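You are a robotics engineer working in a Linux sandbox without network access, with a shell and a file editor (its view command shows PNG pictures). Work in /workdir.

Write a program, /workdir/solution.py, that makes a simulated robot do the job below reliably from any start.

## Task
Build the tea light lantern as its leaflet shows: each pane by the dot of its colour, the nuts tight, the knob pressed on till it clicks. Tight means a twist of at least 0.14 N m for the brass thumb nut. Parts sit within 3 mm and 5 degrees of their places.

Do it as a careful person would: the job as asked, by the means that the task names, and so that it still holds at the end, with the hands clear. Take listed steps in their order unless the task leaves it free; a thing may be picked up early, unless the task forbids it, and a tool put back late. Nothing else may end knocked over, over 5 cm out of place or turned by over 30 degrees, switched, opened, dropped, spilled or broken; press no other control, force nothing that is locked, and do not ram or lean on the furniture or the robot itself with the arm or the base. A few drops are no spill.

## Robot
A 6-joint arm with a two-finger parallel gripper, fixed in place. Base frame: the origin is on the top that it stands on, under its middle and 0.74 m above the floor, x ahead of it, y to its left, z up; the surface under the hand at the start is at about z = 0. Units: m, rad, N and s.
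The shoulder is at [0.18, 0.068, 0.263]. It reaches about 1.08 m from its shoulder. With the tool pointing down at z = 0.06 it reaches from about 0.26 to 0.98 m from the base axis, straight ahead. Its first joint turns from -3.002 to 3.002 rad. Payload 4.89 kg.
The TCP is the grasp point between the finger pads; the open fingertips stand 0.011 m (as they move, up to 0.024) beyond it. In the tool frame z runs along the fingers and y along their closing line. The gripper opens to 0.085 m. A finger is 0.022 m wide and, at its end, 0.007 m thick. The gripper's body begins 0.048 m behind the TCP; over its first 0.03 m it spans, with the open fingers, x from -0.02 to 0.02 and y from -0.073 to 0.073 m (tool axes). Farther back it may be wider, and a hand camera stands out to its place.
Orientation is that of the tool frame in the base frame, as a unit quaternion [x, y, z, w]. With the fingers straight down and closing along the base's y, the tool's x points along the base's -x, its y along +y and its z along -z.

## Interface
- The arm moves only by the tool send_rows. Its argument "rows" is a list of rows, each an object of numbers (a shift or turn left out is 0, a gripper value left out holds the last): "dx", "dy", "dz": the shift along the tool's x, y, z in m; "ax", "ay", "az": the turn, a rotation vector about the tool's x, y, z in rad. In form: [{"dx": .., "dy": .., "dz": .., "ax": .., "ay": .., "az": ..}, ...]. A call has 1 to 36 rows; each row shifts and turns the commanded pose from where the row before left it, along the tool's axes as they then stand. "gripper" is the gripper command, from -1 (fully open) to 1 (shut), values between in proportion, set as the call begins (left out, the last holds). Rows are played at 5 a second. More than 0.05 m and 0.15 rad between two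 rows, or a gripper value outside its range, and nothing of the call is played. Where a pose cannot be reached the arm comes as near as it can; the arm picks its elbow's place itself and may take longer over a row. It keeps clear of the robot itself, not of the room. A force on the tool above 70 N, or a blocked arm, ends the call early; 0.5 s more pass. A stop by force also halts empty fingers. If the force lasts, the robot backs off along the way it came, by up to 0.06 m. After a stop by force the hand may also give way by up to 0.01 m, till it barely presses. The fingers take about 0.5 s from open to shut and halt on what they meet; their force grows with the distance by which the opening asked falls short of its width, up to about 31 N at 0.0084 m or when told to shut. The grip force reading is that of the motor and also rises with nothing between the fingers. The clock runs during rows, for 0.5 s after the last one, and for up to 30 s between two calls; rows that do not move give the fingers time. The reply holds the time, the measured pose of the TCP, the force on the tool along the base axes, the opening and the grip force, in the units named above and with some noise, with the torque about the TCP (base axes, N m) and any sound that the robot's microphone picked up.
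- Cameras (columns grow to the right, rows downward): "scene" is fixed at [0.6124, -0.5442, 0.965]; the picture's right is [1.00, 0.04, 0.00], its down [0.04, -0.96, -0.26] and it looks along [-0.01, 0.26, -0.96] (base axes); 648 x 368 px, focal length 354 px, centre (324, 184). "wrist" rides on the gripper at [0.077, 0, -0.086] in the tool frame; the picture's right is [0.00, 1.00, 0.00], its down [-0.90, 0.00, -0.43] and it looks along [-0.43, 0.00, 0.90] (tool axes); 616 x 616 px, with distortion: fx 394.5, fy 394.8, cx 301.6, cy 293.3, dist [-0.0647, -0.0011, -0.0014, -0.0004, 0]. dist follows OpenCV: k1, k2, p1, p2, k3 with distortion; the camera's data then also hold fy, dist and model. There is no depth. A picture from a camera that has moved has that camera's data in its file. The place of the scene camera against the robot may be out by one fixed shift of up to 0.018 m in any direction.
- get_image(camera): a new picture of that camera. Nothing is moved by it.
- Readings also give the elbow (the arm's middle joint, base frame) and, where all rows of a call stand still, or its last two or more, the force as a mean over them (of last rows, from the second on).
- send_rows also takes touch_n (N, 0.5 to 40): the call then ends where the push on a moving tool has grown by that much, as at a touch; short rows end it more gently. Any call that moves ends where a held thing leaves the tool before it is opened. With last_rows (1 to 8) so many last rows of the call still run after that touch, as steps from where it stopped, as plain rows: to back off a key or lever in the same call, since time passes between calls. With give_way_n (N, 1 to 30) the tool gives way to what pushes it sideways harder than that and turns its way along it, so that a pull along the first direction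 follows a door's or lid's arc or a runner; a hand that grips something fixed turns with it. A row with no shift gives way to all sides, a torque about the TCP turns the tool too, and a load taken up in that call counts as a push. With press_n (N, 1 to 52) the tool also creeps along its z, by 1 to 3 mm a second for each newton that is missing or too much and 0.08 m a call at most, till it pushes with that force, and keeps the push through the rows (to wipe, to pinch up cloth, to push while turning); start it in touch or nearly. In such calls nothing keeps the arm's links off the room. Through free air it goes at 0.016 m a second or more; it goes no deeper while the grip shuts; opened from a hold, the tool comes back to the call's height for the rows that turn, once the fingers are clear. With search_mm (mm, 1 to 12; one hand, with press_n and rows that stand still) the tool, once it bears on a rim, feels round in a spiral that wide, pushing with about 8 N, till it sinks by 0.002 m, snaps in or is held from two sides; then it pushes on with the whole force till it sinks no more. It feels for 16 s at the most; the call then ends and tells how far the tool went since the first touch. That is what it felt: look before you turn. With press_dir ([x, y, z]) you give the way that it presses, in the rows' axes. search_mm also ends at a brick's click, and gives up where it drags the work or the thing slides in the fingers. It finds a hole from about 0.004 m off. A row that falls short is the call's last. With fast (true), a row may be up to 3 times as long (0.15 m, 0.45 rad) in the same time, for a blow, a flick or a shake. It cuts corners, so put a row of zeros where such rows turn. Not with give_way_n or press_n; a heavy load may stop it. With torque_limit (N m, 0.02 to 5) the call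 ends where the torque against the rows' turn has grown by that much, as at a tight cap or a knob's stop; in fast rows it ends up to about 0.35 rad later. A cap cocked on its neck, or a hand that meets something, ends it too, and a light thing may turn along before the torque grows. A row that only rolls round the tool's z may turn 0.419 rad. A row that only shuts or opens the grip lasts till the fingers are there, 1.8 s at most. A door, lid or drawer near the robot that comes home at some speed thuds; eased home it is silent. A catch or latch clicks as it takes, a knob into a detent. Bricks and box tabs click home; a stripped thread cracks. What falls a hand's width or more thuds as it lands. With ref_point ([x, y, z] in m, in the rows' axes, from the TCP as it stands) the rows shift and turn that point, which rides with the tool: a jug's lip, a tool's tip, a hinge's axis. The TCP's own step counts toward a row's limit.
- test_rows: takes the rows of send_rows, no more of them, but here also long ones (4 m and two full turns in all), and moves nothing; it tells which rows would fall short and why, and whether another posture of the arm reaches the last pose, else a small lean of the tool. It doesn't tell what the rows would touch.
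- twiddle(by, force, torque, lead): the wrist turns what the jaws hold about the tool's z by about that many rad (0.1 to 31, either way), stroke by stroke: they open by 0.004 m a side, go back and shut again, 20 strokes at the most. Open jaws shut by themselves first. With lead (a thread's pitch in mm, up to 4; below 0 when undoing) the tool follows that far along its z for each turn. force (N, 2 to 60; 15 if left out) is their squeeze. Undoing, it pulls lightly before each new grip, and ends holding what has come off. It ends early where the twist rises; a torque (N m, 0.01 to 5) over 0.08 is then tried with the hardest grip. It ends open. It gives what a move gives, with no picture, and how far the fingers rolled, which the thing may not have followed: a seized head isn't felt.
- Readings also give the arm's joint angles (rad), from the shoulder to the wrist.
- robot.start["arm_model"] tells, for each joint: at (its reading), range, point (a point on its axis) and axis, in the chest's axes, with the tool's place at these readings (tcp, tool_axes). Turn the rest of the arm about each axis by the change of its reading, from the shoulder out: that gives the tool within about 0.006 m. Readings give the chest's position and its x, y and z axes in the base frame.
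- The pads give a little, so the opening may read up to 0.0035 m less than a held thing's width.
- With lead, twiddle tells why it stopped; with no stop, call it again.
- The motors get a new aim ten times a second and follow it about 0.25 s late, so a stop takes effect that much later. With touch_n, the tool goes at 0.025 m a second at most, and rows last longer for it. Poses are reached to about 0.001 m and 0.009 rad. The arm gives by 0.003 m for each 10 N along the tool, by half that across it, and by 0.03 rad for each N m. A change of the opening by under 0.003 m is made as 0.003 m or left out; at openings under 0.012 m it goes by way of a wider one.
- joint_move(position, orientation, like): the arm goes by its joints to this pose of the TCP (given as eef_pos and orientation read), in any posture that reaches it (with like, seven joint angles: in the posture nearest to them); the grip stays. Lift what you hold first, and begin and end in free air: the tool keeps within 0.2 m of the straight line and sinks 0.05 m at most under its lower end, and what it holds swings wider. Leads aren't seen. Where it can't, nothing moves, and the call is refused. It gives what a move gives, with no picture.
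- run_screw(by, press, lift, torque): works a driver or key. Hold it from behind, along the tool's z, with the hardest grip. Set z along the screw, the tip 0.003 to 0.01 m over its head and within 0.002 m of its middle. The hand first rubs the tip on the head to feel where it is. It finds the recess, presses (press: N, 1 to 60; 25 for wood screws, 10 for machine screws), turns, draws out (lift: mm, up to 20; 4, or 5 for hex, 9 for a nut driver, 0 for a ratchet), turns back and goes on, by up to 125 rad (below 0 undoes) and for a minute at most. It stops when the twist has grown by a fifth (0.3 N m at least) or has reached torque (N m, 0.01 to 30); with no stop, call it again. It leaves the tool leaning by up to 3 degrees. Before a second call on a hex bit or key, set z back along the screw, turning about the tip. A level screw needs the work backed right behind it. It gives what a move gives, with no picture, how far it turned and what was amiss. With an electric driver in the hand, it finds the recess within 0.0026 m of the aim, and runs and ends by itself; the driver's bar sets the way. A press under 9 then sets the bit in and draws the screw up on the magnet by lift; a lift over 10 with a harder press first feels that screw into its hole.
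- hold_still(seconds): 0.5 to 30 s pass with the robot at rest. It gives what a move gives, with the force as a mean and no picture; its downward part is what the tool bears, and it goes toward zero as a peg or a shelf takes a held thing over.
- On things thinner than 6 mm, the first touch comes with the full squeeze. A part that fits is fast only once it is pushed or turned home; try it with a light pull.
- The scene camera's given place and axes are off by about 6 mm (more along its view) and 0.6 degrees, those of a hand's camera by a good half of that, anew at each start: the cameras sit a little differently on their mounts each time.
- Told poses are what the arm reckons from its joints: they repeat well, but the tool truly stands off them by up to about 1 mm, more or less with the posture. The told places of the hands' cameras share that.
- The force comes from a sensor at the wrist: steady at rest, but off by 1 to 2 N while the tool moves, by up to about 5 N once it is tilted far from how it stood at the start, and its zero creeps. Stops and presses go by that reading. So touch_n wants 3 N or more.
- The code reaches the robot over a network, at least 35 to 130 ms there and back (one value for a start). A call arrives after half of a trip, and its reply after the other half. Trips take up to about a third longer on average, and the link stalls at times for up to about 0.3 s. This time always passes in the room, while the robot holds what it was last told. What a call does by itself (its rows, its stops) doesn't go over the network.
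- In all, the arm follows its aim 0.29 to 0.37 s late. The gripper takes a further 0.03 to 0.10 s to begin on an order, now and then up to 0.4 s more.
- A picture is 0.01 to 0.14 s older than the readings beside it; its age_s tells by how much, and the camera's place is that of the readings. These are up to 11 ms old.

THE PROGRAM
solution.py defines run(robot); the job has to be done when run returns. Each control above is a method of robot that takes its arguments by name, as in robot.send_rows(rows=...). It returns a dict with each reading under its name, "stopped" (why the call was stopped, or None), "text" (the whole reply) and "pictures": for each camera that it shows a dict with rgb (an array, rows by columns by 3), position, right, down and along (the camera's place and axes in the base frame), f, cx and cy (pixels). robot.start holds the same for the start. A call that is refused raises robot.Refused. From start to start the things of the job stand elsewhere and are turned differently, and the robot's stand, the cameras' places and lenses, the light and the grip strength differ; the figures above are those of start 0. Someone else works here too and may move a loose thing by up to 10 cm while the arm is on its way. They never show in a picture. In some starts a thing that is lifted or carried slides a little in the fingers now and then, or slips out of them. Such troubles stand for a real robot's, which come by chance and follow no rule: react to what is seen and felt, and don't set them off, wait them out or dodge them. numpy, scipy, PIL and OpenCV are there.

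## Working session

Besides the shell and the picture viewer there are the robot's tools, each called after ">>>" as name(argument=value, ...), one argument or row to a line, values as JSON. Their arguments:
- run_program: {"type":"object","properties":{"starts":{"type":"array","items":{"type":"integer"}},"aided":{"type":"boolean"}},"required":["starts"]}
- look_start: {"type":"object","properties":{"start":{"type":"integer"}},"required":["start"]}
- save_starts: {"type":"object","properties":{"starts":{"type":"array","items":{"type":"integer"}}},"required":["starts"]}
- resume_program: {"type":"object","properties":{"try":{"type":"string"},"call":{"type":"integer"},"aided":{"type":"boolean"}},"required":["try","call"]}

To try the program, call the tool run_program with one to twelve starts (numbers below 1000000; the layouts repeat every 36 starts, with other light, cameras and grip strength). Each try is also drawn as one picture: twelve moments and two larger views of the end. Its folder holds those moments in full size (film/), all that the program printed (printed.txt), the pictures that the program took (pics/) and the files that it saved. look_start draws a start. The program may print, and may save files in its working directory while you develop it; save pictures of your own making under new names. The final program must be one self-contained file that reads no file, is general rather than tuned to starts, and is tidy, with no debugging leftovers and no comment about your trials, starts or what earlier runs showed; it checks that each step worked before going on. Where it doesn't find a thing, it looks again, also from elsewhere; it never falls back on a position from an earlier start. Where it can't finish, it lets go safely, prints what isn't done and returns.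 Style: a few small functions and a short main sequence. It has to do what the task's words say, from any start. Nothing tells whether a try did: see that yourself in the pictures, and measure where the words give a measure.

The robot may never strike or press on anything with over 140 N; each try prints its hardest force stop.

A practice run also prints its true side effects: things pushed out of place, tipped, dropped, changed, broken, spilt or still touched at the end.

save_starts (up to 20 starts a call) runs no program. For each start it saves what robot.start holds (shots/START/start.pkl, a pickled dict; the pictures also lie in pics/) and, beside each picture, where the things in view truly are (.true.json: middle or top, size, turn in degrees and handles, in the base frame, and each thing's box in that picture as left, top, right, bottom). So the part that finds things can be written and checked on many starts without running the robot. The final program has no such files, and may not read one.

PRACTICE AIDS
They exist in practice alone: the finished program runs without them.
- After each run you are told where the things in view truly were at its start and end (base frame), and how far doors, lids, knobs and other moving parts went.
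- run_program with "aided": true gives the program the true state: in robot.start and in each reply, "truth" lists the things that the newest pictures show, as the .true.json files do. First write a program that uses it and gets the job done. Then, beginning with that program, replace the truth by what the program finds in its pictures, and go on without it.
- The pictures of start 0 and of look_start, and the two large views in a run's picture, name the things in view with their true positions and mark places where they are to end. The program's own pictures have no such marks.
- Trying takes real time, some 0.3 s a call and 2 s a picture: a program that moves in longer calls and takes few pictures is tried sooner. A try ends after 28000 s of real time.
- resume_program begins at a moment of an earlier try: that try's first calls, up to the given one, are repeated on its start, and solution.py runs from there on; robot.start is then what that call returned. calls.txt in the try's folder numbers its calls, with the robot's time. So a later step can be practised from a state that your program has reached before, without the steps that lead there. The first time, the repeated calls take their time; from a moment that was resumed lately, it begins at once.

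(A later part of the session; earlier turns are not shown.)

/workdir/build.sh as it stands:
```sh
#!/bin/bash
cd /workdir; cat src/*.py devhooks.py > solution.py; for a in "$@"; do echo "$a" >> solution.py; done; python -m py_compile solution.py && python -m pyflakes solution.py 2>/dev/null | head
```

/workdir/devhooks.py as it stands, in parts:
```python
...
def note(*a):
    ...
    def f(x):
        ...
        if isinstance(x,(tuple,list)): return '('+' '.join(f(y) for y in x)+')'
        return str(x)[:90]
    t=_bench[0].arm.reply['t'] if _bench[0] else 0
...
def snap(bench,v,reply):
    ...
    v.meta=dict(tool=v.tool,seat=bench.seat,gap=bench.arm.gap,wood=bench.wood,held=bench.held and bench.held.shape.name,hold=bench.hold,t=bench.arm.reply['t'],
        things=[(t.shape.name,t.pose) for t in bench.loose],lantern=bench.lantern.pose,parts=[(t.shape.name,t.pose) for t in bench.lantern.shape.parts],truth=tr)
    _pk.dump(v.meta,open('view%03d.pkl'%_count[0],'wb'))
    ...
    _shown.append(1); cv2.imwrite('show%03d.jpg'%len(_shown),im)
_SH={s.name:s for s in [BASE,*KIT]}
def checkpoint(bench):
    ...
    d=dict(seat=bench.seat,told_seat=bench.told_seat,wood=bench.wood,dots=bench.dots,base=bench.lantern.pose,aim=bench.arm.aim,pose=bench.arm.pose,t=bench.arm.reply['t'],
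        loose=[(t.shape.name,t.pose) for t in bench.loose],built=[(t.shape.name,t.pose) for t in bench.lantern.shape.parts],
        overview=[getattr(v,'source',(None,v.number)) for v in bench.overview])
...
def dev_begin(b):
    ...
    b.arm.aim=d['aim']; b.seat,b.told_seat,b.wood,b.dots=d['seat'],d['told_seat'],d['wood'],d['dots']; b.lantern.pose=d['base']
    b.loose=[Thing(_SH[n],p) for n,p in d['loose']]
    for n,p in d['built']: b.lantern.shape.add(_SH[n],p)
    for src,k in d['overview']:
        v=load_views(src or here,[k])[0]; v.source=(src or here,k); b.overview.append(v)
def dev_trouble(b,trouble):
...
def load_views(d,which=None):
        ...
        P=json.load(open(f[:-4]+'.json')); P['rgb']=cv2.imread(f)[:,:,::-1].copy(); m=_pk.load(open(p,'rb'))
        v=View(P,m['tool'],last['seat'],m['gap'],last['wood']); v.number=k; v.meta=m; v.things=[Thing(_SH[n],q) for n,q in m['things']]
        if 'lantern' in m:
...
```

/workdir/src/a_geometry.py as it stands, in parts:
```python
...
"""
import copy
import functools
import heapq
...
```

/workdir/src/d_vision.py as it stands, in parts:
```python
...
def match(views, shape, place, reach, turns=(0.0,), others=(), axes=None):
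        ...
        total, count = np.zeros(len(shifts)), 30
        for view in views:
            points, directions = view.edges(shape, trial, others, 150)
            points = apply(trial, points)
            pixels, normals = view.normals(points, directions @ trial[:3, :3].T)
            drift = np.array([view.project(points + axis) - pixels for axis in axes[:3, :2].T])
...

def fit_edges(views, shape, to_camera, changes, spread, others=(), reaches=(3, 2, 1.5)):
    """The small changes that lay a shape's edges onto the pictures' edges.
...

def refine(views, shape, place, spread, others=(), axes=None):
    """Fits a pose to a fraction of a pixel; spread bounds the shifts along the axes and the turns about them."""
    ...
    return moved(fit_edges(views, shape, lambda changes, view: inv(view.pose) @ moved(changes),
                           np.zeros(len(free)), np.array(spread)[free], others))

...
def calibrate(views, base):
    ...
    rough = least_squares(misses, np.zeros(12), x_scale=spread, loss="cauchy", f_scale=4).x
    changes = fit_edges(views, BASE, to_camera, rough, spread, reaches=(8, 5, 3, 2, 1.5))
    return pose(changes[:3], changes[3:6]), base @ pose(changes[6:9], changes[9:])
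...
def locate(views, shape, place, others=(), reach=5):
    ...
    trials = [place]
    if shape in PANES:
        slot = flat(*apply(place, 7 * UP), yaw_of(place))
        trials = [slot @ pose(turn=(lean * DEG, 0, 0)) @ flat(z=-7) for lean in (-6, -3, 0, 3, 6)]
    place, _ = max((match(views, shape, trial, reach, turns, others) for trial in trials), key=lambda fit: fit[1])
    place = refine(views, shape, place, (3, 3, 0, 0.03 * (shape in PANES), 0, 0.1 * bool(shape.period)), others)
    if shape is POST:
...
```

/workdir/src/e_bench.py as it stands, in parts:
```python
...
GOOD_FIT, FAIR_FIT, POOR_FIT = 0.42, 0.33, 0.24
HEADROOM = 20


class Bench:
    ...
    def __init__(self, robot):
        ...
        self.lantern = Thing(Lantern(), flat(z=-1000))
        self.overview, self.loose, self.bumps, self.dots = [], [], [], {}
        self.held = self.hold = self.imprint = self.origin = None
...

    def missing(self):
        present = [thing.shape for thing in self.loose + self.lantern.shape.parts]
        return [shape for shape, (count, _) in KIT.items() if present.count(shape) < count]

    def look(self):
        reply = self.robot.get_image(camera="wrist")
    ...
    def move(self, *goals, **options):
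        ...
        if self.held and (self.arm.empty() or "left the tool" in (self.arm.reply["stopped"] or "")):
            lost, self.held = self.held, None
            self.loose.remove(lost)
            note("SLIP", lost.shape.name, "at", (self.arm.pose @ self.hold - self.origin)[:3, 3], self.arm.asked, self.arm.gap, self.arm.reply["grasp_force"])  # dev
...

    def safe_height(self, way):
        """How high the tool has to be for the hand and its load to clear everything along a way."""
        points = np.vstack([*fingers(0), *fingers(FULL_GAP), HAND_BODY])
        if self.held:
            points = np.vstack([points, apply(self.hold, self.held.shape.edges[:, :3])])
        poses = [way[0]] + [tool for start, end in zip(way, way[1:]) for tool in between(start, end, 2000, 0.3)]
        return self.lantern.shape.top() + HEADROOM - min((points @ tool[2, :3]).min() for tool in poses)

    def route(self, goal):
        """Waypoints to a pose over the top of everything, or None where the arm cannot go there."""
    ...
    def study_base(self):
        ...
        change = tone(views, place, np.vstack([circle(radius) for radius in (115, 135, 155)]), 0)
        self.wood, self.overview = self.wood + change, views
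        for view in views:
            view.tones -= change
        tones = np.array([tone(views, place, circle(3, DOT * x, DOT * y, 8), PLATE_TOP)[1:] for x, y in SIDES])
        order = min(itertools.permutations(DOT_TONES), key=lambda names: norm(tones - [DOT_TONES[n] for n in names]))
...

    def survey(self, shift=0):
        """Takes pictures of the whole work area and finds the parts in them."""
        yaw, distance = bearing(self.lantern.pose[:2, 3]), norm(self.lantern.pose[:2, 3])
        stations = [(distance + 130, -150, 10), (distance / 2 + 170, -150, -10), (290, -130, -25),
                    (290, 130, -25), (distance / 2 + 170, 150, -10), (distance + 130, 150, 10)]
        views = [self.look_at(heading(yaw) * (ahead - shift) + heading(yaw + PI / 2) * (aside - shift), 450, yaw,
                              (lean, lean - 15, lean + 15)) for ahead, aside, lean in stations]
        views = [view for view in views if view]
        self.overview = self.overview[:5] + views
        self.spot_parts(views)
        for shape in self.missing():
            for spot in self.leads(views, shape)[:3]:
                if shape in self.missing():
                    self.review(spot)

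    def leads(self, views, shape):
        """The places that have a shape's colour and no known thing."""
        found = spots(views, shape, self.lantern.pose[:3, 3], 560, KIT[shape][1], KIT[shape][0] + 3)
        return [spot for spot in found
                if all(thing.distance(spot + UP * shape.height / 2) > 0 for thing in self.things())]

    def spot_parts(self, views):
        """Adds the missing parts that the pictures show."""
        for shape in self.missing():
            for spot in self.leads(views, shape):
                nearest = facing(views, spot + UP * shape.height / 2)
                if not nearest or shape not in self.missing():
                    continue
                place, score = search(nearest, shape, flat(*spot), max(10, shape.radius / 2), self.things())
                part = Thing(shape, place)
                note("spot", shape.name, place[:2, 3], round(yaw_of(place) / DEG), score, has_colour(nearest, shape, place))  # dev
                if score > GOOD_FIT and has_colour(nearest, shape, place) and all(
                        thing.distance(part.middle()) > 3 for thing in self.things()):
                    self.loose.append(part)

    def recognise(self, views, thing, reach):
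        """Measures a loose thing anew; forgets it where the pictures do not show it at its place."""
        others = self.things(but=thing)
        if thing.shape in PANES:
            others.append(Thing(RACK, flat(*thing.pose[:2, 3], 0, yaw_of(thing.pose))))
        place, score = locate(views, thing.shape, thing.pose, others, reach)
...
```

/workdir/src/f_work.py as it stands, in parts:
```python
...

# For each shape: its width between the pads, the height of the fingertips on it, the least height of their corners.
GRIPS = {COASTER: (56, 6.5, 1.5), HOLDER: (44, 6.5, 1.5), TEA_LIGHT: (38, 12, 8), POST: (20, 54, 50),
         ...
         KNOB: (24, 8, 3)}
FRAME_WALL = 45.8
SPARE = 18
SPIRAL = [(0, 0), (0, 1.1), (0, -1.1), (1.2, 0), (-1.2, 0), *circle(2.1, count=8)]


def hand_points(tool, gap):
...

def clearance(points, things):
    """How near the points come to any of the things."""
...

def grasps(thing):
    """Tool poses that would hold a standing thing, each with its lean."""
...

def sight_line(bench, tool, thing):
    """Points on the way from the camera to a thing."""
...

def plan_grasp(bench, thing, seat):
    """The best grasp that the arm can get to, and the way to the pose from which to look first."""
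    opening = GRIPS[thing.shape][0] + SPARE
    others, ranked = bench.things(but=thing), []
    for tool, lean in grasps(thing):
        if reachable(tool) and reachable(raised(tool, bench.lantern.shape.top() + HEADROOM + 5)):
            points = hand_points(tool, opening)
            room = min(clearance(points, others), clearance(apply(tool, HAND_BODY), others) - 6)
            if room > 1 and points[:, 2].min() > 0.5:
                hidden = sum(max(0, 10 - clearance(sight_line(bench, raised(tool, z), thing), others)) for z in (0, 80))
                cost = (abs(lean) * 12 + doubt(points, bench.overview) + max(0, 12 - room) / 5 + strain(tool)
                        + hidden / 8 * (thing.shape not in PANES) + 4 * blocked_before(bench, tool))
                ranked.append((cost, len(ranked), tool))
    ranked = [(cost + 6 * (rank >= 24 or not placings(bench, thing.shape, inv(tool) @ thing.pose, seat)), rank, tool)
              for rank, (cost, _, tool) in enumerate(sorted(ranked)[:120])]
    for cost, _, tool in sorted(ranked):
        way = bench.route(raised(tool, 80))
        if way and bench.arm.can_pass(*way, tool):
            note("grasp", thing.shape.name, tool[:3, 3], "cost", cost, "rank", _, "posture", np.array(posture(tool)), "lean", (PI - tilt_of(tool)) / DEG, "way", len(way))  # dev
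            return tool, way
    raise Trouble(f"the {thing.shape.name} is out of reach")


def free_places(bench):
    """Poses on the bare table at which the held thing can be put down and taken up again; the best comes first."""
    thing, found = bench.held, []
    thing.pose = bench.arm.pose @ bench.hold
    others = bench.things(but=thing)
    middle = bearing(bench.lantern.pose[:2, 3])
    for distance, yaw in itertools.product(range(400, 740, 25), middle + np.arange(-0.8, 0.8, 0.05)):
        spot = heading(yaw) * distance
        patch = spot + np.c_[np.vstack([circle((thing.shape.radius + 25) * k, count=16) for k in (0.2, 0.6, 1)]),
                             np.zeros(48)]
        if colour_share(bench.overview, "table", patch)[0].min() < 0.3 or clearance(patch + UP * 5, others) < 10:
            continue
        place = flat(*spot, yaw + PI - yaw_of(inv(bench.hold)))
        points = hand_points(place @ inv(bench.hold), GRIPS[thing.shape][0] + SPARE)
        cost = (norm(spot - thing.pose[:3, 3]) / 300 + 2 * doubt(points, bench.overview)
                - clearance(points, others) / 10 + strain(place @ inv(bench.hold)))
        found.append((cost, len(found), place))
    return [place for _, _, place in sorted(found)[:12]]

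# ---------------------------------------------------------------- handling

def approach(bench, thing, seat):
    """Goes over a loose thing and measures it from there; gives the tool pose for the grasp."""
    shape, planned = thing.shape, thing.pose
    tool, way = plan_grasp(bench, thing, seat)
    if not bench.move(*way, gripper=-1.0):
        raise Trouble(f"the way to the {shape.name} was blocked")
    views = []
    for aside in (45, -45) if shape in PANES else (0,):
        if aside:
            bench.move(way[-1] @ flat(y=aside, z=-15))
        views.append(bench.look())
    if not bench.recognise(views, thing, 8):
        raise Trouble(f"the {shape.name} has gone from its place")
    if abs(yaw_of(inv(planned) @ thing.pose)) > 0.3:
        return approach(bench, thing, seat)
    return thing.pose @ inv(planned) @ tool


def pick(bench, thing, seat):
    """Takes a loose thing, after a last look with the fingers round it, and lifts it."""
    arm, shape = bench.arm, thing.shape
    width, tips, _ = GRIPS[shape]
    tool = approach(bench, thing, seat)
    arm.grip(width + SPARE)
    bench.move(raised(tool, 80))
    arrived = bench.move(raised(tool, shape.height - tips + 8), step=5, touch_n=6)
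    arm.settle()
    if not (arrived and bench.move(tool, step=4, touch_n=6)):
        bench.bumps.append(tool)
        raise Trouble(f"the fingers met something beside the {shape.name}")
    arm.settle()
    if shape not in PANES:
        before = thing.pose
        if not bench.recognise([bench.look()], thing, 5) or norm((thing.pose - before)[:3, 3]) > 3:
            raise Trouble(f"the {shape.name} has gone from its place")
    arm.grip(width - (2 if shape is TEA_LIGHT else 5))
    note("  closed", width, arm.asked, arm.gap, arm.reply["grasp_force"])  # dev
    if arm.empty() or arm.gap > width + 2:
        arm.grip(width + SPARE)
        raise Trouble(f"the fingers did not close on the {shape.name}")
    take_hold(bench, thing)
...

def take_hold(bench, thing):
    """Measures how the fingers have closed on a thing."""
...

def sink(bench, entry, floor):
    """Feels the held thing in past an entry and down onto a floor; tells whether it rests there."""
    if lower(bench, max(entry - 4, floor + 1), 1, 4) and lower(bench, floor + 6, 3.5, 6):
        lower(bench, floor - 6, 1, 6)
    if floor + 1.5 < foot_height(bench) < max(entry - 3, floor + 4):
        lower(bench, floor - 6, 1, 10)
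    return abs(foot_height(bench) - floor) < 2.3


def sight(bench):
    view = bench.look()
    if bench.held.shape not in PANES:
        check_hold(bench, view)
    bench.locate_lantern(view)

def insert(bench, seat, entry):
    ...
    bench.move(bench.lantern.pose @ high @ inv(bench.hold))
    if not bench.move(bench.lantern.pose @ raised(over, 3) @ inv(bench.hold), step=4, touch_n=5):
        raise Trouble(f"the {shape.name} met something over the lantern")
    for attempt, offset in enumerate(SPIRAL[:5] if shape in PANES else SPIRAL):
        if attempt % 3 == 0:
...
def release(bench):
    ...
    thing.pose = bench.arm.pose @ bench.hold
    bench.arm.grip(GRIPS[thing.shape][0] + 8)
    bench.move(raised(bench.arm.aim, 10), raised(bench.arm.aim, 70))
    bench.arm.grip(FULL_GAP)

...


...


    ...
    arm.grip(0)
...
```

```bash
cd /workdir && python - <<'E'
from ed import *
p='src/e_bench.py'
sub(p,"HEADROOM = 20\n","HEADROOM = 28\n")
swap(p,"        self.overview, self.loose, self.bumps","    def look(self):",'''        self.loose, self.racks, self.dots = [], {}, {}
        self.overview, self.bumps, self.inspected = [], [], []
        self.held = self.hold = self.imprint = None
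        self.origin = flat()

    def things(self, but=None):
        return [thing for thing in [self.lantern, *self.loose, *self.racks.values()] if thing is not but]

    def missing(self):
        present = [thing.shape.part for thing in self.loose + self.lantern.shape.parts]
        return [shape for shape, (count, _) in KIT.items() if present.count(shape) < count]

    def put(self, thing, place):
        """Notes where a loose thing is; a pane that stands in the rack tells where that is."""
        thing.pose = place
        if thing not in self.loose:
            self.loose.append(thing)
        if thing.shape in PANES and abs(place[2, 3] - KIT[thing.shape][1]) < 3:
            self.racks[thing.shape] = Thing(RACK, flat(*place[:2, 3], 0, yaw_of(place)))

''')
sub(p,"            lost, self.held = self.held, None\n","            lost, self.held, self.inspected = self.held, None, []\n")
swap(p,"    def safe_height(self, way):","    def route(",'''    def safe_height(self, way):
        """How high the tool has to be for the hand and its load to clear everything along a way."""
        load = apply(self.hold, self.held.shape.edges[:, :3]) if self.held else np.zeros((0, 3))
        poses = [way[0]] + [tool for start, end in zip(way, way[1:]) for tool in between(start, end, 2000, 0.3)]
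        depths = [tool[2, 3] - np.vstack([hand_points(tool, 0), hand_points(tool, FULL_GAP), apply(tool, load)])[:, 2].min()
                  for tool in poses]
        return self.lantern.shape.top() + HEADROOM + max(depths)

''')
sub(p,'''        self.wood, self.overview = self.wood + change, views
        for view in views:
            view.tones -= change
''','''        for view in views:
            view.tones -= change
        self.wood, self.overview = self.wood + change, [view.table_only() for view in views]
''')
swap(p,"    def survey(self, shift=0):",None,'''    def survey(self, shift=0):
        """Pictures of the whole work area."""
        yaw, distance = bearing(self.lantern.pose[:2, 3]), norm(self.lantern.pose[:2, 3])
        stations = [(distance + 130, -150, 10), (distance / 2 + 170, -150, -10), (290, -130, -25),
                    (290, 130, -25), (distance / 2 + 170, 150, -10), (distance + 130, 150, 10)]
        views = [self.look_at(heading(yaw) * (ahead - shift) + heading(yaw + PI / 2) * (aside - shift), 450, yaw,
                              (lean, lean - 15, lean + 15)) for ahead, aside, lean in stations]
        views = [view for view in views if view]
        self.overview[5:11] = [view.table_only() for view in views]
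        return views

    def look_round(self, point, distance, turns):
        """Pictures of a place from several sides."""
        views = [self.look_at(point, distance, bearing(point) + turn, (lean, -10, -25, 20, 35)) for turn, lean in turns]
        views = [view for view in views if view]
        self.overview[11:] = self.overview[11:][-5:] + [view.table_only() for view in views]
        return views

    def is_new(self, point):
        """Whether a point belongs to no known thing."""
        return (all(thing.distance(point) > 0 for thing in self.things())
                and all(thing.distance([*point[:2], thing.middle()[2]]) > 3 for thing in self.loose))

    def candidates(self, views, shapes, levels, centre, span):
        """The new things of these shapes that the pictures may show, each with its fit; the best comes first."""
        found = []
        for shape, level in {(shape, level) for shape in shapes for level in (KIT[shape.part][1], *levels)}:
            leads = (spot for spot in spots(views, shape, centre, span, level) if self.is_new(spot + UP * shape.height / 2))
            for spot in itertools.islice(leads, self.lacking(shape.part) + 2):
                if nearest := facing(views, spot + UP * shape.height / 2):
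                    place, score = search(nearest, shape, flat(*spot), max(10, shape.radius / 2), self.things())
                    if score > POOR_FIT and has_colour(nearest, shape, place):
                        found.append((score, Thing(shape, place)))
        found.sort(key=lambda pair: -pair[0])
        note("candidates", *["%s t%d %s %.2f;" % (t.shape.name, t.shape.tilt, t.pose[:3, 3].round(), s) for s, t in found[:24]])  # dev
        return found

    def accept(self, candidates):
        for score, thing in candidates:
            if score > GOOD_FIT and self.lacking(thing.shape.part) and self.is_new(thing.middle()):
                note("accept", thing.shape.name, thing.shape.tilt, thing.pose[:3, 3], yaw_of(thing.pose) / DEG, score)  # dev
                self.put(thing, thing.pose)

    def missing(self):
        """The parts that are neither built in nor known on the table, in every way that they may lie."""
        return [shape for shape in [*KIT, *FALLEN] if self.lacking(shape.part)]

    def inspect(self, point, before):
        """Looks closely at a place for a missing part. A post that lies there has its foot towards where it was before."""
        self.inspected.append(point)
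        views = self.look_round(point, 220, [(-1.6, 10), (0, -10), (1.2, 10)])
        candidates = self.candidates(views, self.missing(), (0, 6, 12, 20), point, 70) if len(views) > 1 else []
        for _, thing in candidates:
            if thing.shape is LYING_POST:
                thing.pose = nearest_turn(thing.pose, flat(yaw=bearing(thing.pose[:2, 3] - before[:2])), PI)
            if thing.shape is FRAME:
                thing.pose = refine(views, FRAME, thing.pose, (3, 3, 4, 0.1, 0.1, 0.05), self.things(), reaches=(8, 6, 4, 3, 2))
        self.accept(candidates)

    def seek(self, views):
        """Follows up what may be a missing part in pictures from afar."""
        for _, thing in self.candidates(views, self.missing(), (20,), self.lantern.pose[:3, 3], 560)[:12]:
            point = thing.middle()
            if self.lacking(thing.shape.part) and self.is_new(point) and all(
                    norm((point - seen)[:2]) > 25 for seen in self.inspected):
                self.inspect(point, self.origin[:3, 3])

    def take_stock(self):
        """Finds the parts as they have been laid out."""
        views = self.survey()
        for shape in KIT:
            self.accept(self.candidates(views, [shape], (), self.lantern.pose[:3, 3], 560))
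        self.seek(views)

    def recognise(self, views, thing, reach):
        """Measures a loose thing anew; forgets it where the pictures do not show it at its place."""
        place, score = locate(views, thing.shape, thing.pose, self.things(but=thing), reach)
        note("  see", thing.shape.name, (inv(thing.pose) @ place)[:3, 3], turn_of(inv(thing.pose) @ place) / DEG, score, colour_share(views, thing.shape.colour, apply(place, thing.shape.inside))[0].mean())  # dev
        show(views[0], thing.shape, place)  # dev
        if score > (FAIR_FIT if has_colour(views, thing.shape, place) else 0.5):
            self.put(thing, place)
            return True
        self.loose.remove(thing)
        self.inspected = []
        return False

    def review(self, point):
        """Looks at a place from two sides, and brings up to date what is known of the things round it."""
        point = np.array([*point[:2], 20])
        views = self.look_round(point, 340, [(-0.6, -10), (0.6, -10)])
        for thing in list(self.loose):
            if norm(thing.middle() - point) < 150 and len(facing(views, thing.middle())) == 2:
                self.recognise(views, thing, 8)
        self.seek(views)

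    def find(self, part):
        """A loose one of a part: one that stands if there is any, and of those the most convenient."""
        for shift in (0, 80, -80, None):
            known = [thing for thing in self.loose if thing.shape.part is part]
            if known:
                return min(known, key=lambda thing: (thing.shape.tilt, abs(norm(thing.pose[:2, 3]) - 600)))
            if shift is not None:
                self.seek(self.survey(shift))
        raise Trouble(f"no {part.name} was found")
''')
swap(p,"    def missing(self):\n        present","    def put(",'''    def lacking(self, part):
        """How many of a part are neither built in nor known on the table."""
        return KIT[part][0] - sum(thing.shape.part is part for thing in self.loose + self.lantern.shape.parts)

''')
sub('src/d_vision.py','def refine(views, shape, place, spread, others=(), axes=None):','def refine(views, shape, place, spread, others=(), axes=None, reaches=(3, 2, 1.5)):')
sub('src/d_vision.py','np.array(spread)[free], others))','np.array(spread)[free], others, reaches))')
sub('src/d_vision.py','def fit_edges(views, shape, to_camera, changes, spread, others=(), reaches=(3, 2, 1.5)):','def fit_edges(views, shape, to_camera, changes, spread, others, reaches):')
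sub('src/d_vision.py','rough, spread, reaches=(8, 5, 3, 2, 1.5))','rough, spread, (), (8, 5, 3, 2, 1.5))')

p='src/f_work.py'
swap(p,"# For each shape: its width","def clearance",'''FRAME_WALL = 45.8
SPIRAL = [(0, 0), (0, 1.1), (0, -1.1), (1.2, 0), (-1.2, 0), *circle(2.1, count=8)]


''')
swap(p,"def grasps(thing):","def sight_line",'''def grasp_at(shape, x, y, lean):
    """The tool pose that grips a shape at a spot, with a lean."""
    width, tips, corners = shape.grip
    return pointing((x, y, max(tips, corners + 11 * abs(np.sin(lean)))), 0, lean) @ flat(z=-fingertip(width))


def grasps(thing):
    """Tool poses that would hold a thing, with the opening on the way in; a lean, a narrow or an off-centre one costs."""
    shape = thing.shape
    yaws = np.arange(0, 2 * PI, PI if shape in (*PANES, LYING_POST) else PI / 2 if shape.period else PI / 12)
    places = {FRAME: [(0, FRAME_WALL), (0, -FRAME_WALL)], LYING_POST: [(x, 0) for x in range(-30, 31, 15)]}
    for lean, yaw, (x, y), (spare, shift) in itertools.product(
            np.arange(-60, 61, 6) * DEG, yaws, places.get(shape, [(0, 0)]), [(18, 0), (9, 0), (9, 5), (9, -5)]):
        x += shift - np.clip(lean * 25, -14, 14) * (shape in PANES)
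        tool = thing.pose @ flat(yaw=yaw) @ grasp_at(shape, x, y, lean)
        yield 12 * abs(lean) + (18 - spare) / 4 + abs(shift) / 2, (tool, shape.grip[0] + spare)


def placings(bench, shape, hold, seat):
    """The turns in which a thing held like this can be set on its seat; the best comes first."""
    if shape is NUT and (tilt_of(hold) < PI - 3 * DEG or abs(hold[0, 3]) > 2.5):
        return []
    found = []
    first = 0 if shape.period else -yaw_of(inv(hold))
    for yaw in first + np.arange(0, 2 * PI, shape.period or PI / 4):
        tool = bench.lantern.pose @ seat @ flat(yaw=yaw) @ inv(hold)
        if reachable(tool) and reachable(raised(tool, 140 - seat[2, 3])):
            room = clearance(hand_points(tool, shape.grip[0] + 8), [bench.lantern])
            if room > 1.2:
                found.append((max(0, 5 - room) + strain(tool), yaw))
    return [seat @ flat(yaw=yaw) for _, yaw in sorted(found)]


@functools.cache
def tipped_back(shape, degrees):
    return Tipped(shape.part, shape.tilt - degrees, shape.waist, shape.grip[0])


def overturns(shape, hold):
    """A fallen thing's shape and hold after turns about the pads that bring it to its next rest; the greatest first."""
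    for degrees, yaw in itertools.product((0, 5, 10, 15), (0,) if shape.period else yaw_of(inv(hold)) + np.array((0, PI))):
        after = tipped_back(shape, min(shape.tilt, 90) - (degrees // 3 if shape.part is POST else degrees))
        new_hold = hold @ flat(yaw=yaw) @ shape.rest @ inv(after.rest)
        palm = apply(inv(new_hold), HAND_BODY)
        tips = apply(inv(new_hold), np.vstack(fingers(round(shape.grip[0]))))
        if palm[:, 2].min() > 4 and tips[:, 2].min() > -1.5 and tilt_of(new_hold) > PI - 66 * DEG:
            yield after, new_hold


def sequel(bench, shape, hold, seat):
    """What it costs later on to hold a thing like this."""
    if not shape.tilt:
        return 0 if placings(bench, shape, hold, seat) else 6
    for after, new_hold in overturns(shape, hold):
        return 8 * (PI - tilt_of(new_hold)) ** 2 + (after.tilt % 90) / 4
    return 20


''')
swap(p,"def plan_grasp(bench, thing, seat):","# ---------------------------------------------------------------- handling",'''def plan_grasp(bench, thing, seat):
    """The best grasp that the arm can get to, its opening, and the way to the pose from which to look first."""
    def judge(tool, opening):
        if not (reachable(tool) and reachable(raised(tool, bench.lantern.shape.top() + HEADROOM))):
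            return None
        points = hand_points(tool, opening)
        room = min(clearance(points, others), clearance(apply(tool, HAND_BODY), others) - 6)
        if room < 1 or points[:, 2].min() < 0.5:
            return None
        hidden = sum(max(0, 10 - clearance(sight_line(bench, raised(tool, z), thing), others)) for z in (0, 80))
        return (doubt(points, bench.overview) + max(0, 12 - room) / 5 + hidden / 8 * (thing.shape not in PANES)
                + strain(tool) + 5 * blocked_before(bench, tool) + sequel(bench, thing.shape, inv(tool) @ thing.pose, seat))

    others = bench.things(but=thing)
    for tool, opening in itertools.islice(best_first(list(grasps(thing)), judge), 60):
        way = bench.route(raised(tool, 80))
        if way and bench.arm.can_pass(*way, tool):
            note("grasp", thing.shape.name, thing.shape.tilt, tool[:3, 3], "posture", np.array(posture(tool)), "lean", (PI - tilt_of(tool)) / DEG, "way", len(way), "opening", opening, "hold x", (inv(tool) @ thing.pose)[0, 3])  # dev
            return tool, opening, way
    raise Trouble(f"the {thing.shape.name} is out of reach")


def free_places(bench):
    """Poses on the bare table at which the held thing can be put down and taken up again; the best comes first."""
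    def judge(place):
        cost = 0
        for tool in (place @ inv(bench.hold), place @ grasp_at(shape, 0, 0, -min(shape.tilt, 90) * DEG / 2)):
            points = hand_points(tool, shape.grip[0] + 18)
            room = clearance(points, others)
            if room < 5 or points[:, 2].min() < -5 or not reachable(tool) or not reachable(raised(tool, 140)):
                return None
            cost += 2 * doubt(points, bench.overview) + (30 - room) / 10 + strain(tool)
        return cost

    shape, others, options = bench.held.shape, bench.things(but=bench.held), []
    middle = bearing(bench.lantern.pose[:2, 3])
    turns = np.arange(0, 2 * PI, PI / 4) if shape.tilt or tilt_of(bench.hold) < PI - 0.3 else (0,)
    for distance, yaw in itertools.product(range(370, 800, 30), middle + np.arange(-0.84, 0.85, 0.06)):
        spot = heading(yaw) * distance
        rings = np.array([circle(radius, *spot[:2], 16) for radius in (8, shape.radius, shape.radius + 20, shape.radius + 55)])
        rings = np.dstack([rings, np.zeros((4, 16))])
        bare = colour_share(bench.overview, "table", rings)[0] > 0.25
        if bare[:3].all() and clearance(rings[:3].reshape(-1, 3) + UP * 5, others) > 10:
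            cost = norm(spot - bench.arm.pose[:3, 3]) / 300 + 4 * (1 - bare[3].mean())
            options += [(cost, (flat(*spot, yaw + turn + PI - yaw_of(inv(bench.hold))),)) for turn in turns]
    return [place for place, in itertools.islice(best_first(options, judge), 12)]


''')
swap(p,"def approach(bench, thing, seat):","def take_hold",'''def approach(bench, thing, seat):
    """Goes over a loose thing and measures it from there; gives the tool pose for the grasp and the opening."""
    shape, planned = thing.shape, thing.pose
    tool, opening, way = plan_grasp(bench, thing, seat)
    if not bench.move(*way, gripper=-1.0):
        raise Trouble(f"the way to the {shape.name} was blocked")
    views = []
    for aside in (45, -45) if shape in PANES else (0,):
        if aside:
            bench.move(way[-1] @ flat(y=aside, z=-20))
        views.append(bench.look())
    if not bench.recognise(views, thing, 8):
        raise Trouble(f"the {shape.name} has gone from its place")
    if abs(yaw_of(inv(planned) @ thing.pose)) > 0.3:
        return approach(bench, thing, seat)
    return thing.pose @ inv(planned) @ tool, opening


def pick(bench, thing, seat):
    """Takes a loose thing, after a last look with the fingers round it, and lifts it."""
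    arm, shape = bench.arm, thing.shape
    width, tips, _ = shape.grip
    tool, opening = approach(bench, thing, seat)
    arm.grip(opening)
    bench.move(raised(tool, 80))
    arrived = bench.move(raised(tool, shape.height - tips + 8), step=5, touch_n=6)
    arm.settle()
    if not (arrived and bench.move(tool, step=4, touch_n=6)):
        bench.bumps.append(tool)
        raise Trouble(f"the fingers met something beside the {shape.name}")
    arm.settle()
    if shape not in PANES:
        before = thing.pose
        if not bench.recognise([bench.look()], thing, 5) or norm((thing.pose - before)[:3, 3]) > 3:
            raise Trouble(f"the {shape.name} has gone from its place")
    arm.grip(width - (2 if shape is TEA_LIGHT else 5))
    note("  closed", width, arm.asked, arm.gap, arm.reply["grasp_force"])  # dev
    if arm.empty() or arm.gap > width + (1.2 if shape is NUT else 2.5):
        arm.grip(opening)
        bench.loose.remove(thing)
        raise Trouble(f"the fingers did not close on the {shape.name} as they should")
    take_hold(bench, thing)
    bench.move(raised(arm.aim, 25), step=8)


''')
swap(p,"def sink(bench, entry, floor):","def sight(bench)",'''def sink(bench, entry, floor):
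    """Feels the held thing in past an entry and down onto a floor; tells whether it rests there.

    A pane may have slid down in the fingers unseen, so it may come to rest early.
    """
    early = 26 if bench.held.shape in PANES else 2.3
    if lower(bench, max(entry - 4, floor + 1), 1, 4) and lower(bench, floor + 6, 3.5, 6):
        lower(bench, floor - 6, 1, 6)
    if floor + 1.5 < foot_height(bench) < max(entry - 3, floor + 4):
        lower(bench, floor - 6, 1, 10)
    return -2.3 < foot_height(bench) - floor < early


''')
sub(p,'''    bench.arm.grip(GRIPS[thing.shape][0] + 8)
''','''    bench.arm.grip(thing.shape.grip[0] + 8)
''')
swap(p,"def touch_down(bench, places):","def press_home",'''def touch_down(bench, places):
    """Lowers the held thing onto the first of the places that the arm can get to, and gives that place."""
    for place in places:
        way = bench.route(raised(place, 90) @ inv(bench.hold))
        if way and bench.arm.can_pass(*way, place @ inv(bench.hold)):
            note("touch down", bench.held.shape.name, bench.held.shape.tilt, place[:3, 3], "lean", 180 - tilt_of(bench.hold) / DEG)  # dev
            if bench.move(*way) and lower(bench, place[2, 3] + 30, 5, 6):
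                line_up(bench, raised(place, 30))
                if lower(bench, place[2, 3] + 6, 3, 5):
                    lower(bench, place[2, 3] - 12, 1, 5)
                return place
    raise Trouble(f"there is no place to put the {bench.held.shape.name} down")


def set_down(bench):
    """Puts the held thing on the bare table, or a pane back into its rack."""
    thing = bench.held
    place = touch_down(bench, [bench.origin] if thing.shape in PANES else free_places(bench) + [bench.origin])
    release(bench)
    thing.pose = flat(*thing.pose[:2, 3], place[2, 3], yaw_of(place))


def stand_up(bench):
    """Turns the held, fallen thing towards upright as far as the hand can, puts it down and sees how it comes to rest."""
    thing = bench.held
    before = thing.shape, bench.hold
    for thing.shape, bench.hold in [*overturns(*before), before]:
        if places := free_places(bench):
            break
    touch_down(bench, places)
    release(bench)
    bench.loose.remove(thing)
    bench.inspected = []
    bench.inspect(thing.middle(), apply(thing.pose, (-100, 0, 0)))
    if bench.lacking(thing.shape.part):
        bench.review(thing.middle())


def square_up(bench):
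    """Stands the held pane on the table between loose fingers and grips it anew, straight from above."""
    arm, shape = bench.arm, bench.held.shape
    place = flat(*touch_down(bench, free_places(bench))[:3, 3], bearing(arm.aim[:3, 1]) - PI / 2)
    thing, bench.held = bench.held, None
    arm.grip(12)
    bench.move(place @ grasp_at(shape, 0, 0, 0), step=4, turn_step=0.06)
    arm.settle()
    arm.grip(0)
    view = bench.look()
    place = view.tool @ squared(shape, inv(view.tool) @ place)
    place = max((place @ flat(x) for x in np.arange(-14, 14, 0.5)), key=lambda trial: match([view], PANE_CORNER, trial, 0)[1])
    place = refine([view], PANE_CORNER, place, (1, 0, 0, 0, 0, 0))
    note("  squared up", (inv(view.tool) @ place)[:3, 3], match([view], PANE_CORNER, place, 0)[1], len(view.edges(PANE_CORNER, place)[0]))  # dev
    bench.held, bench.hold = thing, inv(view.tool) @ place
    bench.move(raised(arm.aim, 30), step=8)


def regrip(bench):
    shape = bench.held.shape
    (stand_up if shape is not shape.part else square_up if shape in PANES else set_down)(bench)


def feel_top(bench, seat):
    """Feels with the shut fingers whether the pane on a seat is all the way down."""
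    arm = bench.arm
    top = bench.lantern.pose @ raised(seat, PANES[0].height)
    tool = min((top @ flat(yaw=yaw) @ pointing((0, 3.5, fingertip(0)), 0) for yaw in (0, PI)),
               key=lambda tool: norm(turn_of(inv(arm.aim) @ tool)))
    arm.grip(0)
    bench.move(raised(tool, 45))
    if bench.move(raised(tool, 5), step=4, touch_n=10):
        bench.move(raised(tool, -6), step=1, touch_n=4)
    height = (arm.pose - tool)[2, 3]
    note("  top", height)  # dev
    bench.move(raised(tool, 60))
    arm.grip(FULL_GAP)
    return abs(height) < 3


''')
sub(p,'''    if not bench.move(bench.lantern.pose @ raised(over, 3) @ inv(bench.hold), step=4, touch_n=5):
        raise Trouble(f"the {shape.name} met something over the lantern")
''','''    if shape in PANES:
        line_up(bench, bench.lantern.pose @ raised(over, 25))
    if not bench.move(bench.lantern.pose @ raised(over, 3) @ inv(bench.hold), step=4, touch_n=5):
        raise Trouble(f"the {shape.name} met something over the lantern")
''')
p='src/g_main.py'
sub(p,"    bench.survey()\n","    bench.take_stock()\n")
swap(p,"def take(bench, shape, seat):","def fit_part",'''def take(bench, part, seat):
    """Gets a part into the fingers so that it can be set on its seat; gives the seat in the turn that suits."""
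    for _ in range(6):
        if not bench.held:
            pick(bench, bench.find(part), seat)
        for turned_seat in placings(bench, part, bench.hold, seat) if bench.held.shape is part else []:
            if bench.route(bench.lantern.pose @ turned_seat @ inv(bench.hold)):
                return turned_seat
        regrip(bench)
    raise Trouble(f"no grasp of the {part.name} suits its place")


''')
sub(p,'''    if shape is KNOB:
        done = press_home(bench, seat)
''','''    if shape in PANES:
        done = feel_top(bench, seat)
    if shape is KNOB:
        done = press_home(bench, seat)
''')
sub('devhooks.py',"        v=load_views(src or here,[k])[0]; v.source=(src or here,k); b.overview.append(v)","        v=load_views(src or here,[k])[0]; v.source=(src or here,k); b.overview.append(v.table_only())")
sub('devhooks.py',"_SH={s.name:s for s in [BASE,*KIT]}","_SH={s.name:s for s in [BASE,*KIT,RACK]}\ndef _key(s): return s.name if s.part is s else (s.name,s.tilt,s.waist,s.grip[0])\ndef _shape(k): return _SH[k] if isinstance(k,str) else ([s for s in FALLEN if _key(s)==k] or [Tipped(_SH[k[0]],*k[1:])])[0]")
sub('devhooks.py',"things=[(t.shape.name,t.pose) for t in bench.loose]","things=[(_key(t.shape),t.pose) for t in bench.loose+list(bench.racks.values())]")
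sub('devhooks.py',"loose=[(t.shape.name,t.pose) for t in bench.loose]","racks=[(k.name,t.pose) for k,t in bench.racks.items()],loose=[(_key(t.shape),t.pose) for t in bench.loose]")
sub('devhooks.py',"    b.loose=[Thing(_SH[n],p) for n,p in d['loose']]","    b.racks={_SH[n]:Thing(RACK,p) for n,p in d.get('racks',[])}\n    for n,p in d['loose']: b.put(Thing(_shape(n),p),p)")
sub('devhooks.py',"v.things=[Thing(_SH[n],q) for n,q in m['things']]","v.things=[Thing(_shape(n),q) for n,q in m['things']]")
sub('devhooks.py',"return str(x)[:90]","return str(x)[:110]")
E
grep -n "GRIPS\|SPARE" src/*; ./build.sh; grep -h " left " runs/020*/log.txt | awk '{print $(NF-1),$NF}' | sort | awk '{printf "%s/%s ",$1,substr($2,1,1)}' | cut -c1-900
```

```text
0.06/F 0.13/F 0.31/T 0.35/T 0.39/T 0.39/T 0.39/T 0.40/T 0.40/T 0.41/T 0.42/T 0.42/T 0.42/T 0.45/T 0.45/T 0.46/T 0.46/T 0.47/T 0.47/T 0.47/T 0.47/T 0.47/T 0.48/T 0.48/T 0.48/T 0.48/T 0.48/T 0.48/T 0.48/T 0.48/T 0.49/T 0.49/T 0.49/T 0.49/T 0.49/T 0.49/T 0.49/T 0.49/T 0.50/T 0.50/T 0.50/T 0.50/T 0.50/T 0.51/T 0.51/T 0.51/T 0.51/T 0.51/T 0.51/T 0.51/T 0.51/T 0.51/T 0.52/T 0.52/T 0.52/T 0.52/T 0.52/T 0.53/T 0.53/T 0.53/T 0.53/T 0.54/T 0.54/T 0.54/T 0.54/T 0.55/T 0.55/T 0.55/T 0.55/T 0.56/T 0.56/T 0.56/T 0.57/T 0.57/T 0.57/T 0.57/T 0.57/T 0.57/T 0.57/T 0.57/T 0.57/T 0.57/T 0.58/F 0.58/T 0.58/T 0.58/T 0.58/T 0.58/T 0.58/T 0.58/T 0.58/T 0.58/T 0.59/T 0.59/T 0.59/T 0.59/T 0.59/T 0.59/T 0.60/T 0.60/T 0.60/T 0.60/T 0.60/T 0.60/T 0.60/T 0.60/T 0.61/T 0.61/T 0.61/T 0.61/T 0.61/T 0.61/T 0.62/T 0.62/T 0.62/T 0.62/T 0.62/T 0.62/T 0.62/T 0.62/T 0.62/T 0.62/T 0.62/T 0.62/T 0.62/T 0.62/T 0.62/T 0.62/T 0.62
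```

```bash
cd /workdir && grep -h "closed 22" runs/02*/log.txt | awk '{print $5}' | sort | uniq -c | tr '\n' ' '; for w in 56 44 20 31 28 24; do echo; echo -n "$w: "; grep -h "closed $w " runs/02*/log.txt | awk '{print $5}' | sort -n | sed -n '1p;$p' | tr '\n' ' '; done; python - <<'E'
from ed import *
p='src/e_bench.py'
sub(p,'''    def look(self):''','''    def forget(self, thing):
        """Gives up a loose thing's place; it may turn up anywhere now."""
        self.loose.remove(thing)
        self.inspected = []

    def look(self):''')
sub(p,'''            lost, self.held, self.inspected = self.held, None, []
            self.loose.remove(lost)
''','''            lost, self.held = self.held, None
            self.forget(lost)
''')
sub(p,'''        self.loose.remove(thing)
        self.inspected = []
        return False''','''        self.forget(thing)
        return False''')
p='src/f_work.py'
sub(p,'''        arm.grip(opening)
        bench.loose.remove(thing)
''','''        arm.grip(opening)
        bench.forget(thing)
''')
swap(p,'''    thing = bench.held
    before = thing.shape, bench.hold''','''    if bench.lacking(thing.shape.part):''','''    thing = bench.held
    for shape, hold in [*overturns(thing.shape, bench.hold), (thing.shape, bench.hold)]:
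        thing.shape, bench.hold = shape, hold
        if places := free_places(bench):
            break
    touch_down(bench, places)
    release(bench)
    bench.forget(thing)
    bench.inspect(thing.middle(), apply(thing.pose, (-100, 0, 0)))
''')
p='src/g_main.py'
swap(p,"    bench.loose.remove(thing)\n    if shape in PANES","def recover",'''    bench.forget(thing)
    if shape in PANES:
        done = feel_top(bench, seat)
    if shape is KNOB:
        done = press_home(bench, seat)
    view = bench.look()
    place, score = match([view], shape, bench.lantern.pose @ seat, 2, others=bench.things())
    note("  left", done, (inv(bench.lantern.pose @ seat) @ place)[:3, 3], score, has_colour([view], shape, place))  # dev
    show(view, shape, place)  # dev
    if score < POOR_FIT and not has_colour([view], shape, place):
        raise Trouble(f"the {shape.name} did not stay in its place")
    if not done:
        bench.faults.append(f"the {shape.name} is not home")
    bench.lantern.shape.add(shape, seat)


''')
swap(p,"def withdraw(bench):",None,'''def withdraw(bench):
    """Puts down what is still held and takes the hand clear."""
    with contextlib.suppress(Trouble):
        if bench.held:
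            set_down(bench)
    bench.arm.move(raised(bench.arm.aim, max(30, 260 - bench.arm.aim[2, 3])))


def run(robot):
    bench = Bench(robot)
    dev_begin(bench)  # dev
    try:
        if not bench.dots:  # dev
            get_bearings(bench)
        checkpoint(bench)  # dev
        for step in leaflet(bench.dots)[len(bench.lantern.shape.parts):DEV_STOP]:
            carry_out(bench, step)
            checkpoint(bench)  # dev
    except (Trouble, robot.Refused) as trouble:
        bench.faults.append(f"{trouble}, so the lantern has only {len(bench.lantern.shape.parts)} of its parts")
    withdraw(bench)
    print("Not done: " + "; ".join(bench.faults) + "." if bench.faults else "The lantern is built.")
''')
sub('src/e_bench.py',"        self.overview, self.bumps, self.inspected = [], [], []","        self.overview, self.bumps, self.inspected, self.faults = [], [], [], []")
sub('src/a_geometry.py',"import copy\n","import contextlib\nimport copy\n")
E
cat > x_drop2.py <<'E'


def dev_drop(bench, rng):
    thing = bench.held
    places = free_places(bench)
    if not places:
        raise Trouble("dev: no place")
    for place in places[min(len(places) - 1, rng.integers(0, 3)):]:
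        tool = raised(place, rng.uniform(45, 80)) @ inv(bench.hold)
        tool = tool @ pose(turn=(0, rng.choice((-1, 1)) * rng.uniform(0.35, 0.7), 0))
        if bench.travel(tool):
            break
    bench.held = None
    bench.forget(thing)
    bench.origin = place
    bench.arm.grip(thing.shape.grip[0] + 5)
    bench.robot.hold_still(seconds=1)


def dev_find(self, part):
    for shift in (0, 80):
        if self.lacking(part):
            self.seek(self.survey(shift))
    known = [thing for thing in self.loose if thing.shape.part is part]
    if not known:
        raise Trouble("dev: none")
    return min(known, key=lambda thing: (-thing.shape.tilt, -self.loose.index(thing)))


def run(robot):
    bench = Bench(robot)
    dev_begin(bench)
    get_bearings(bench)
    Bench.find = dev_find
    rng = np.random.default_rng(int(abs(bench.lantern.pose[0, 3]) * 10))
    steps = {s[0]: s for s in leaflet(bench.dots)}
    for shape in DEV_PARTS:
        shape = _SH[shape]
        for phase in ("drop", "fetch"):
            for attempt in range(4):
                try:
                    if attempt or phase == "fetch":
                        recover(bench)
                    take(bench, shape, steps[shape][1])
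                    bench.look()
                    if phase == "drop":
                        dev_drop(bench, rng)
                        note("DROPPED", shape.name)
                    else:
                        note("RESULT ok", shape.name, attempt, "cpu", _time.process_time())
                        set_down(bench)
                    break
                except Trouble as trouble:
                    note("TROUBLE", shape.name, trouble)
            else:
                note("RESULT failed", shape.name)
                break
            if bench.lacking(shape) and phase == "fetch":
                note("RESULT lost", shape.name)
                KIT[shape] = (KIT[shape][0] - bench.lacking(shape), KIT[shape][1])
        if bench.lacking(shape):
            KIT[shape] = (KIT[shape][0] - bench.lacking(shape), KIT[shape][1])
    withdraw(bench)
E
./build.sh && cat x_drop2.py >> solution.py && echo 'DEV_PARTS=["nut","post","nut","knob"]' >> solution.py && python -m pyflakes solution.py
```

```text
      8 21.10       4 21.20       6 21.30       6 21.50      12 21.60       1 21.70       4 21.80       4 21.90       7 22.00       2 22.10       1 23.80       1 23.90 
56: 55.10 56.20 
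44: 43.20 44.60 
20: 19.90 20.10 
31: 26.50 30.10 
28: 27.50 28.10 
24: 23.70 24.10 python3.13: No module named pyflakes
```

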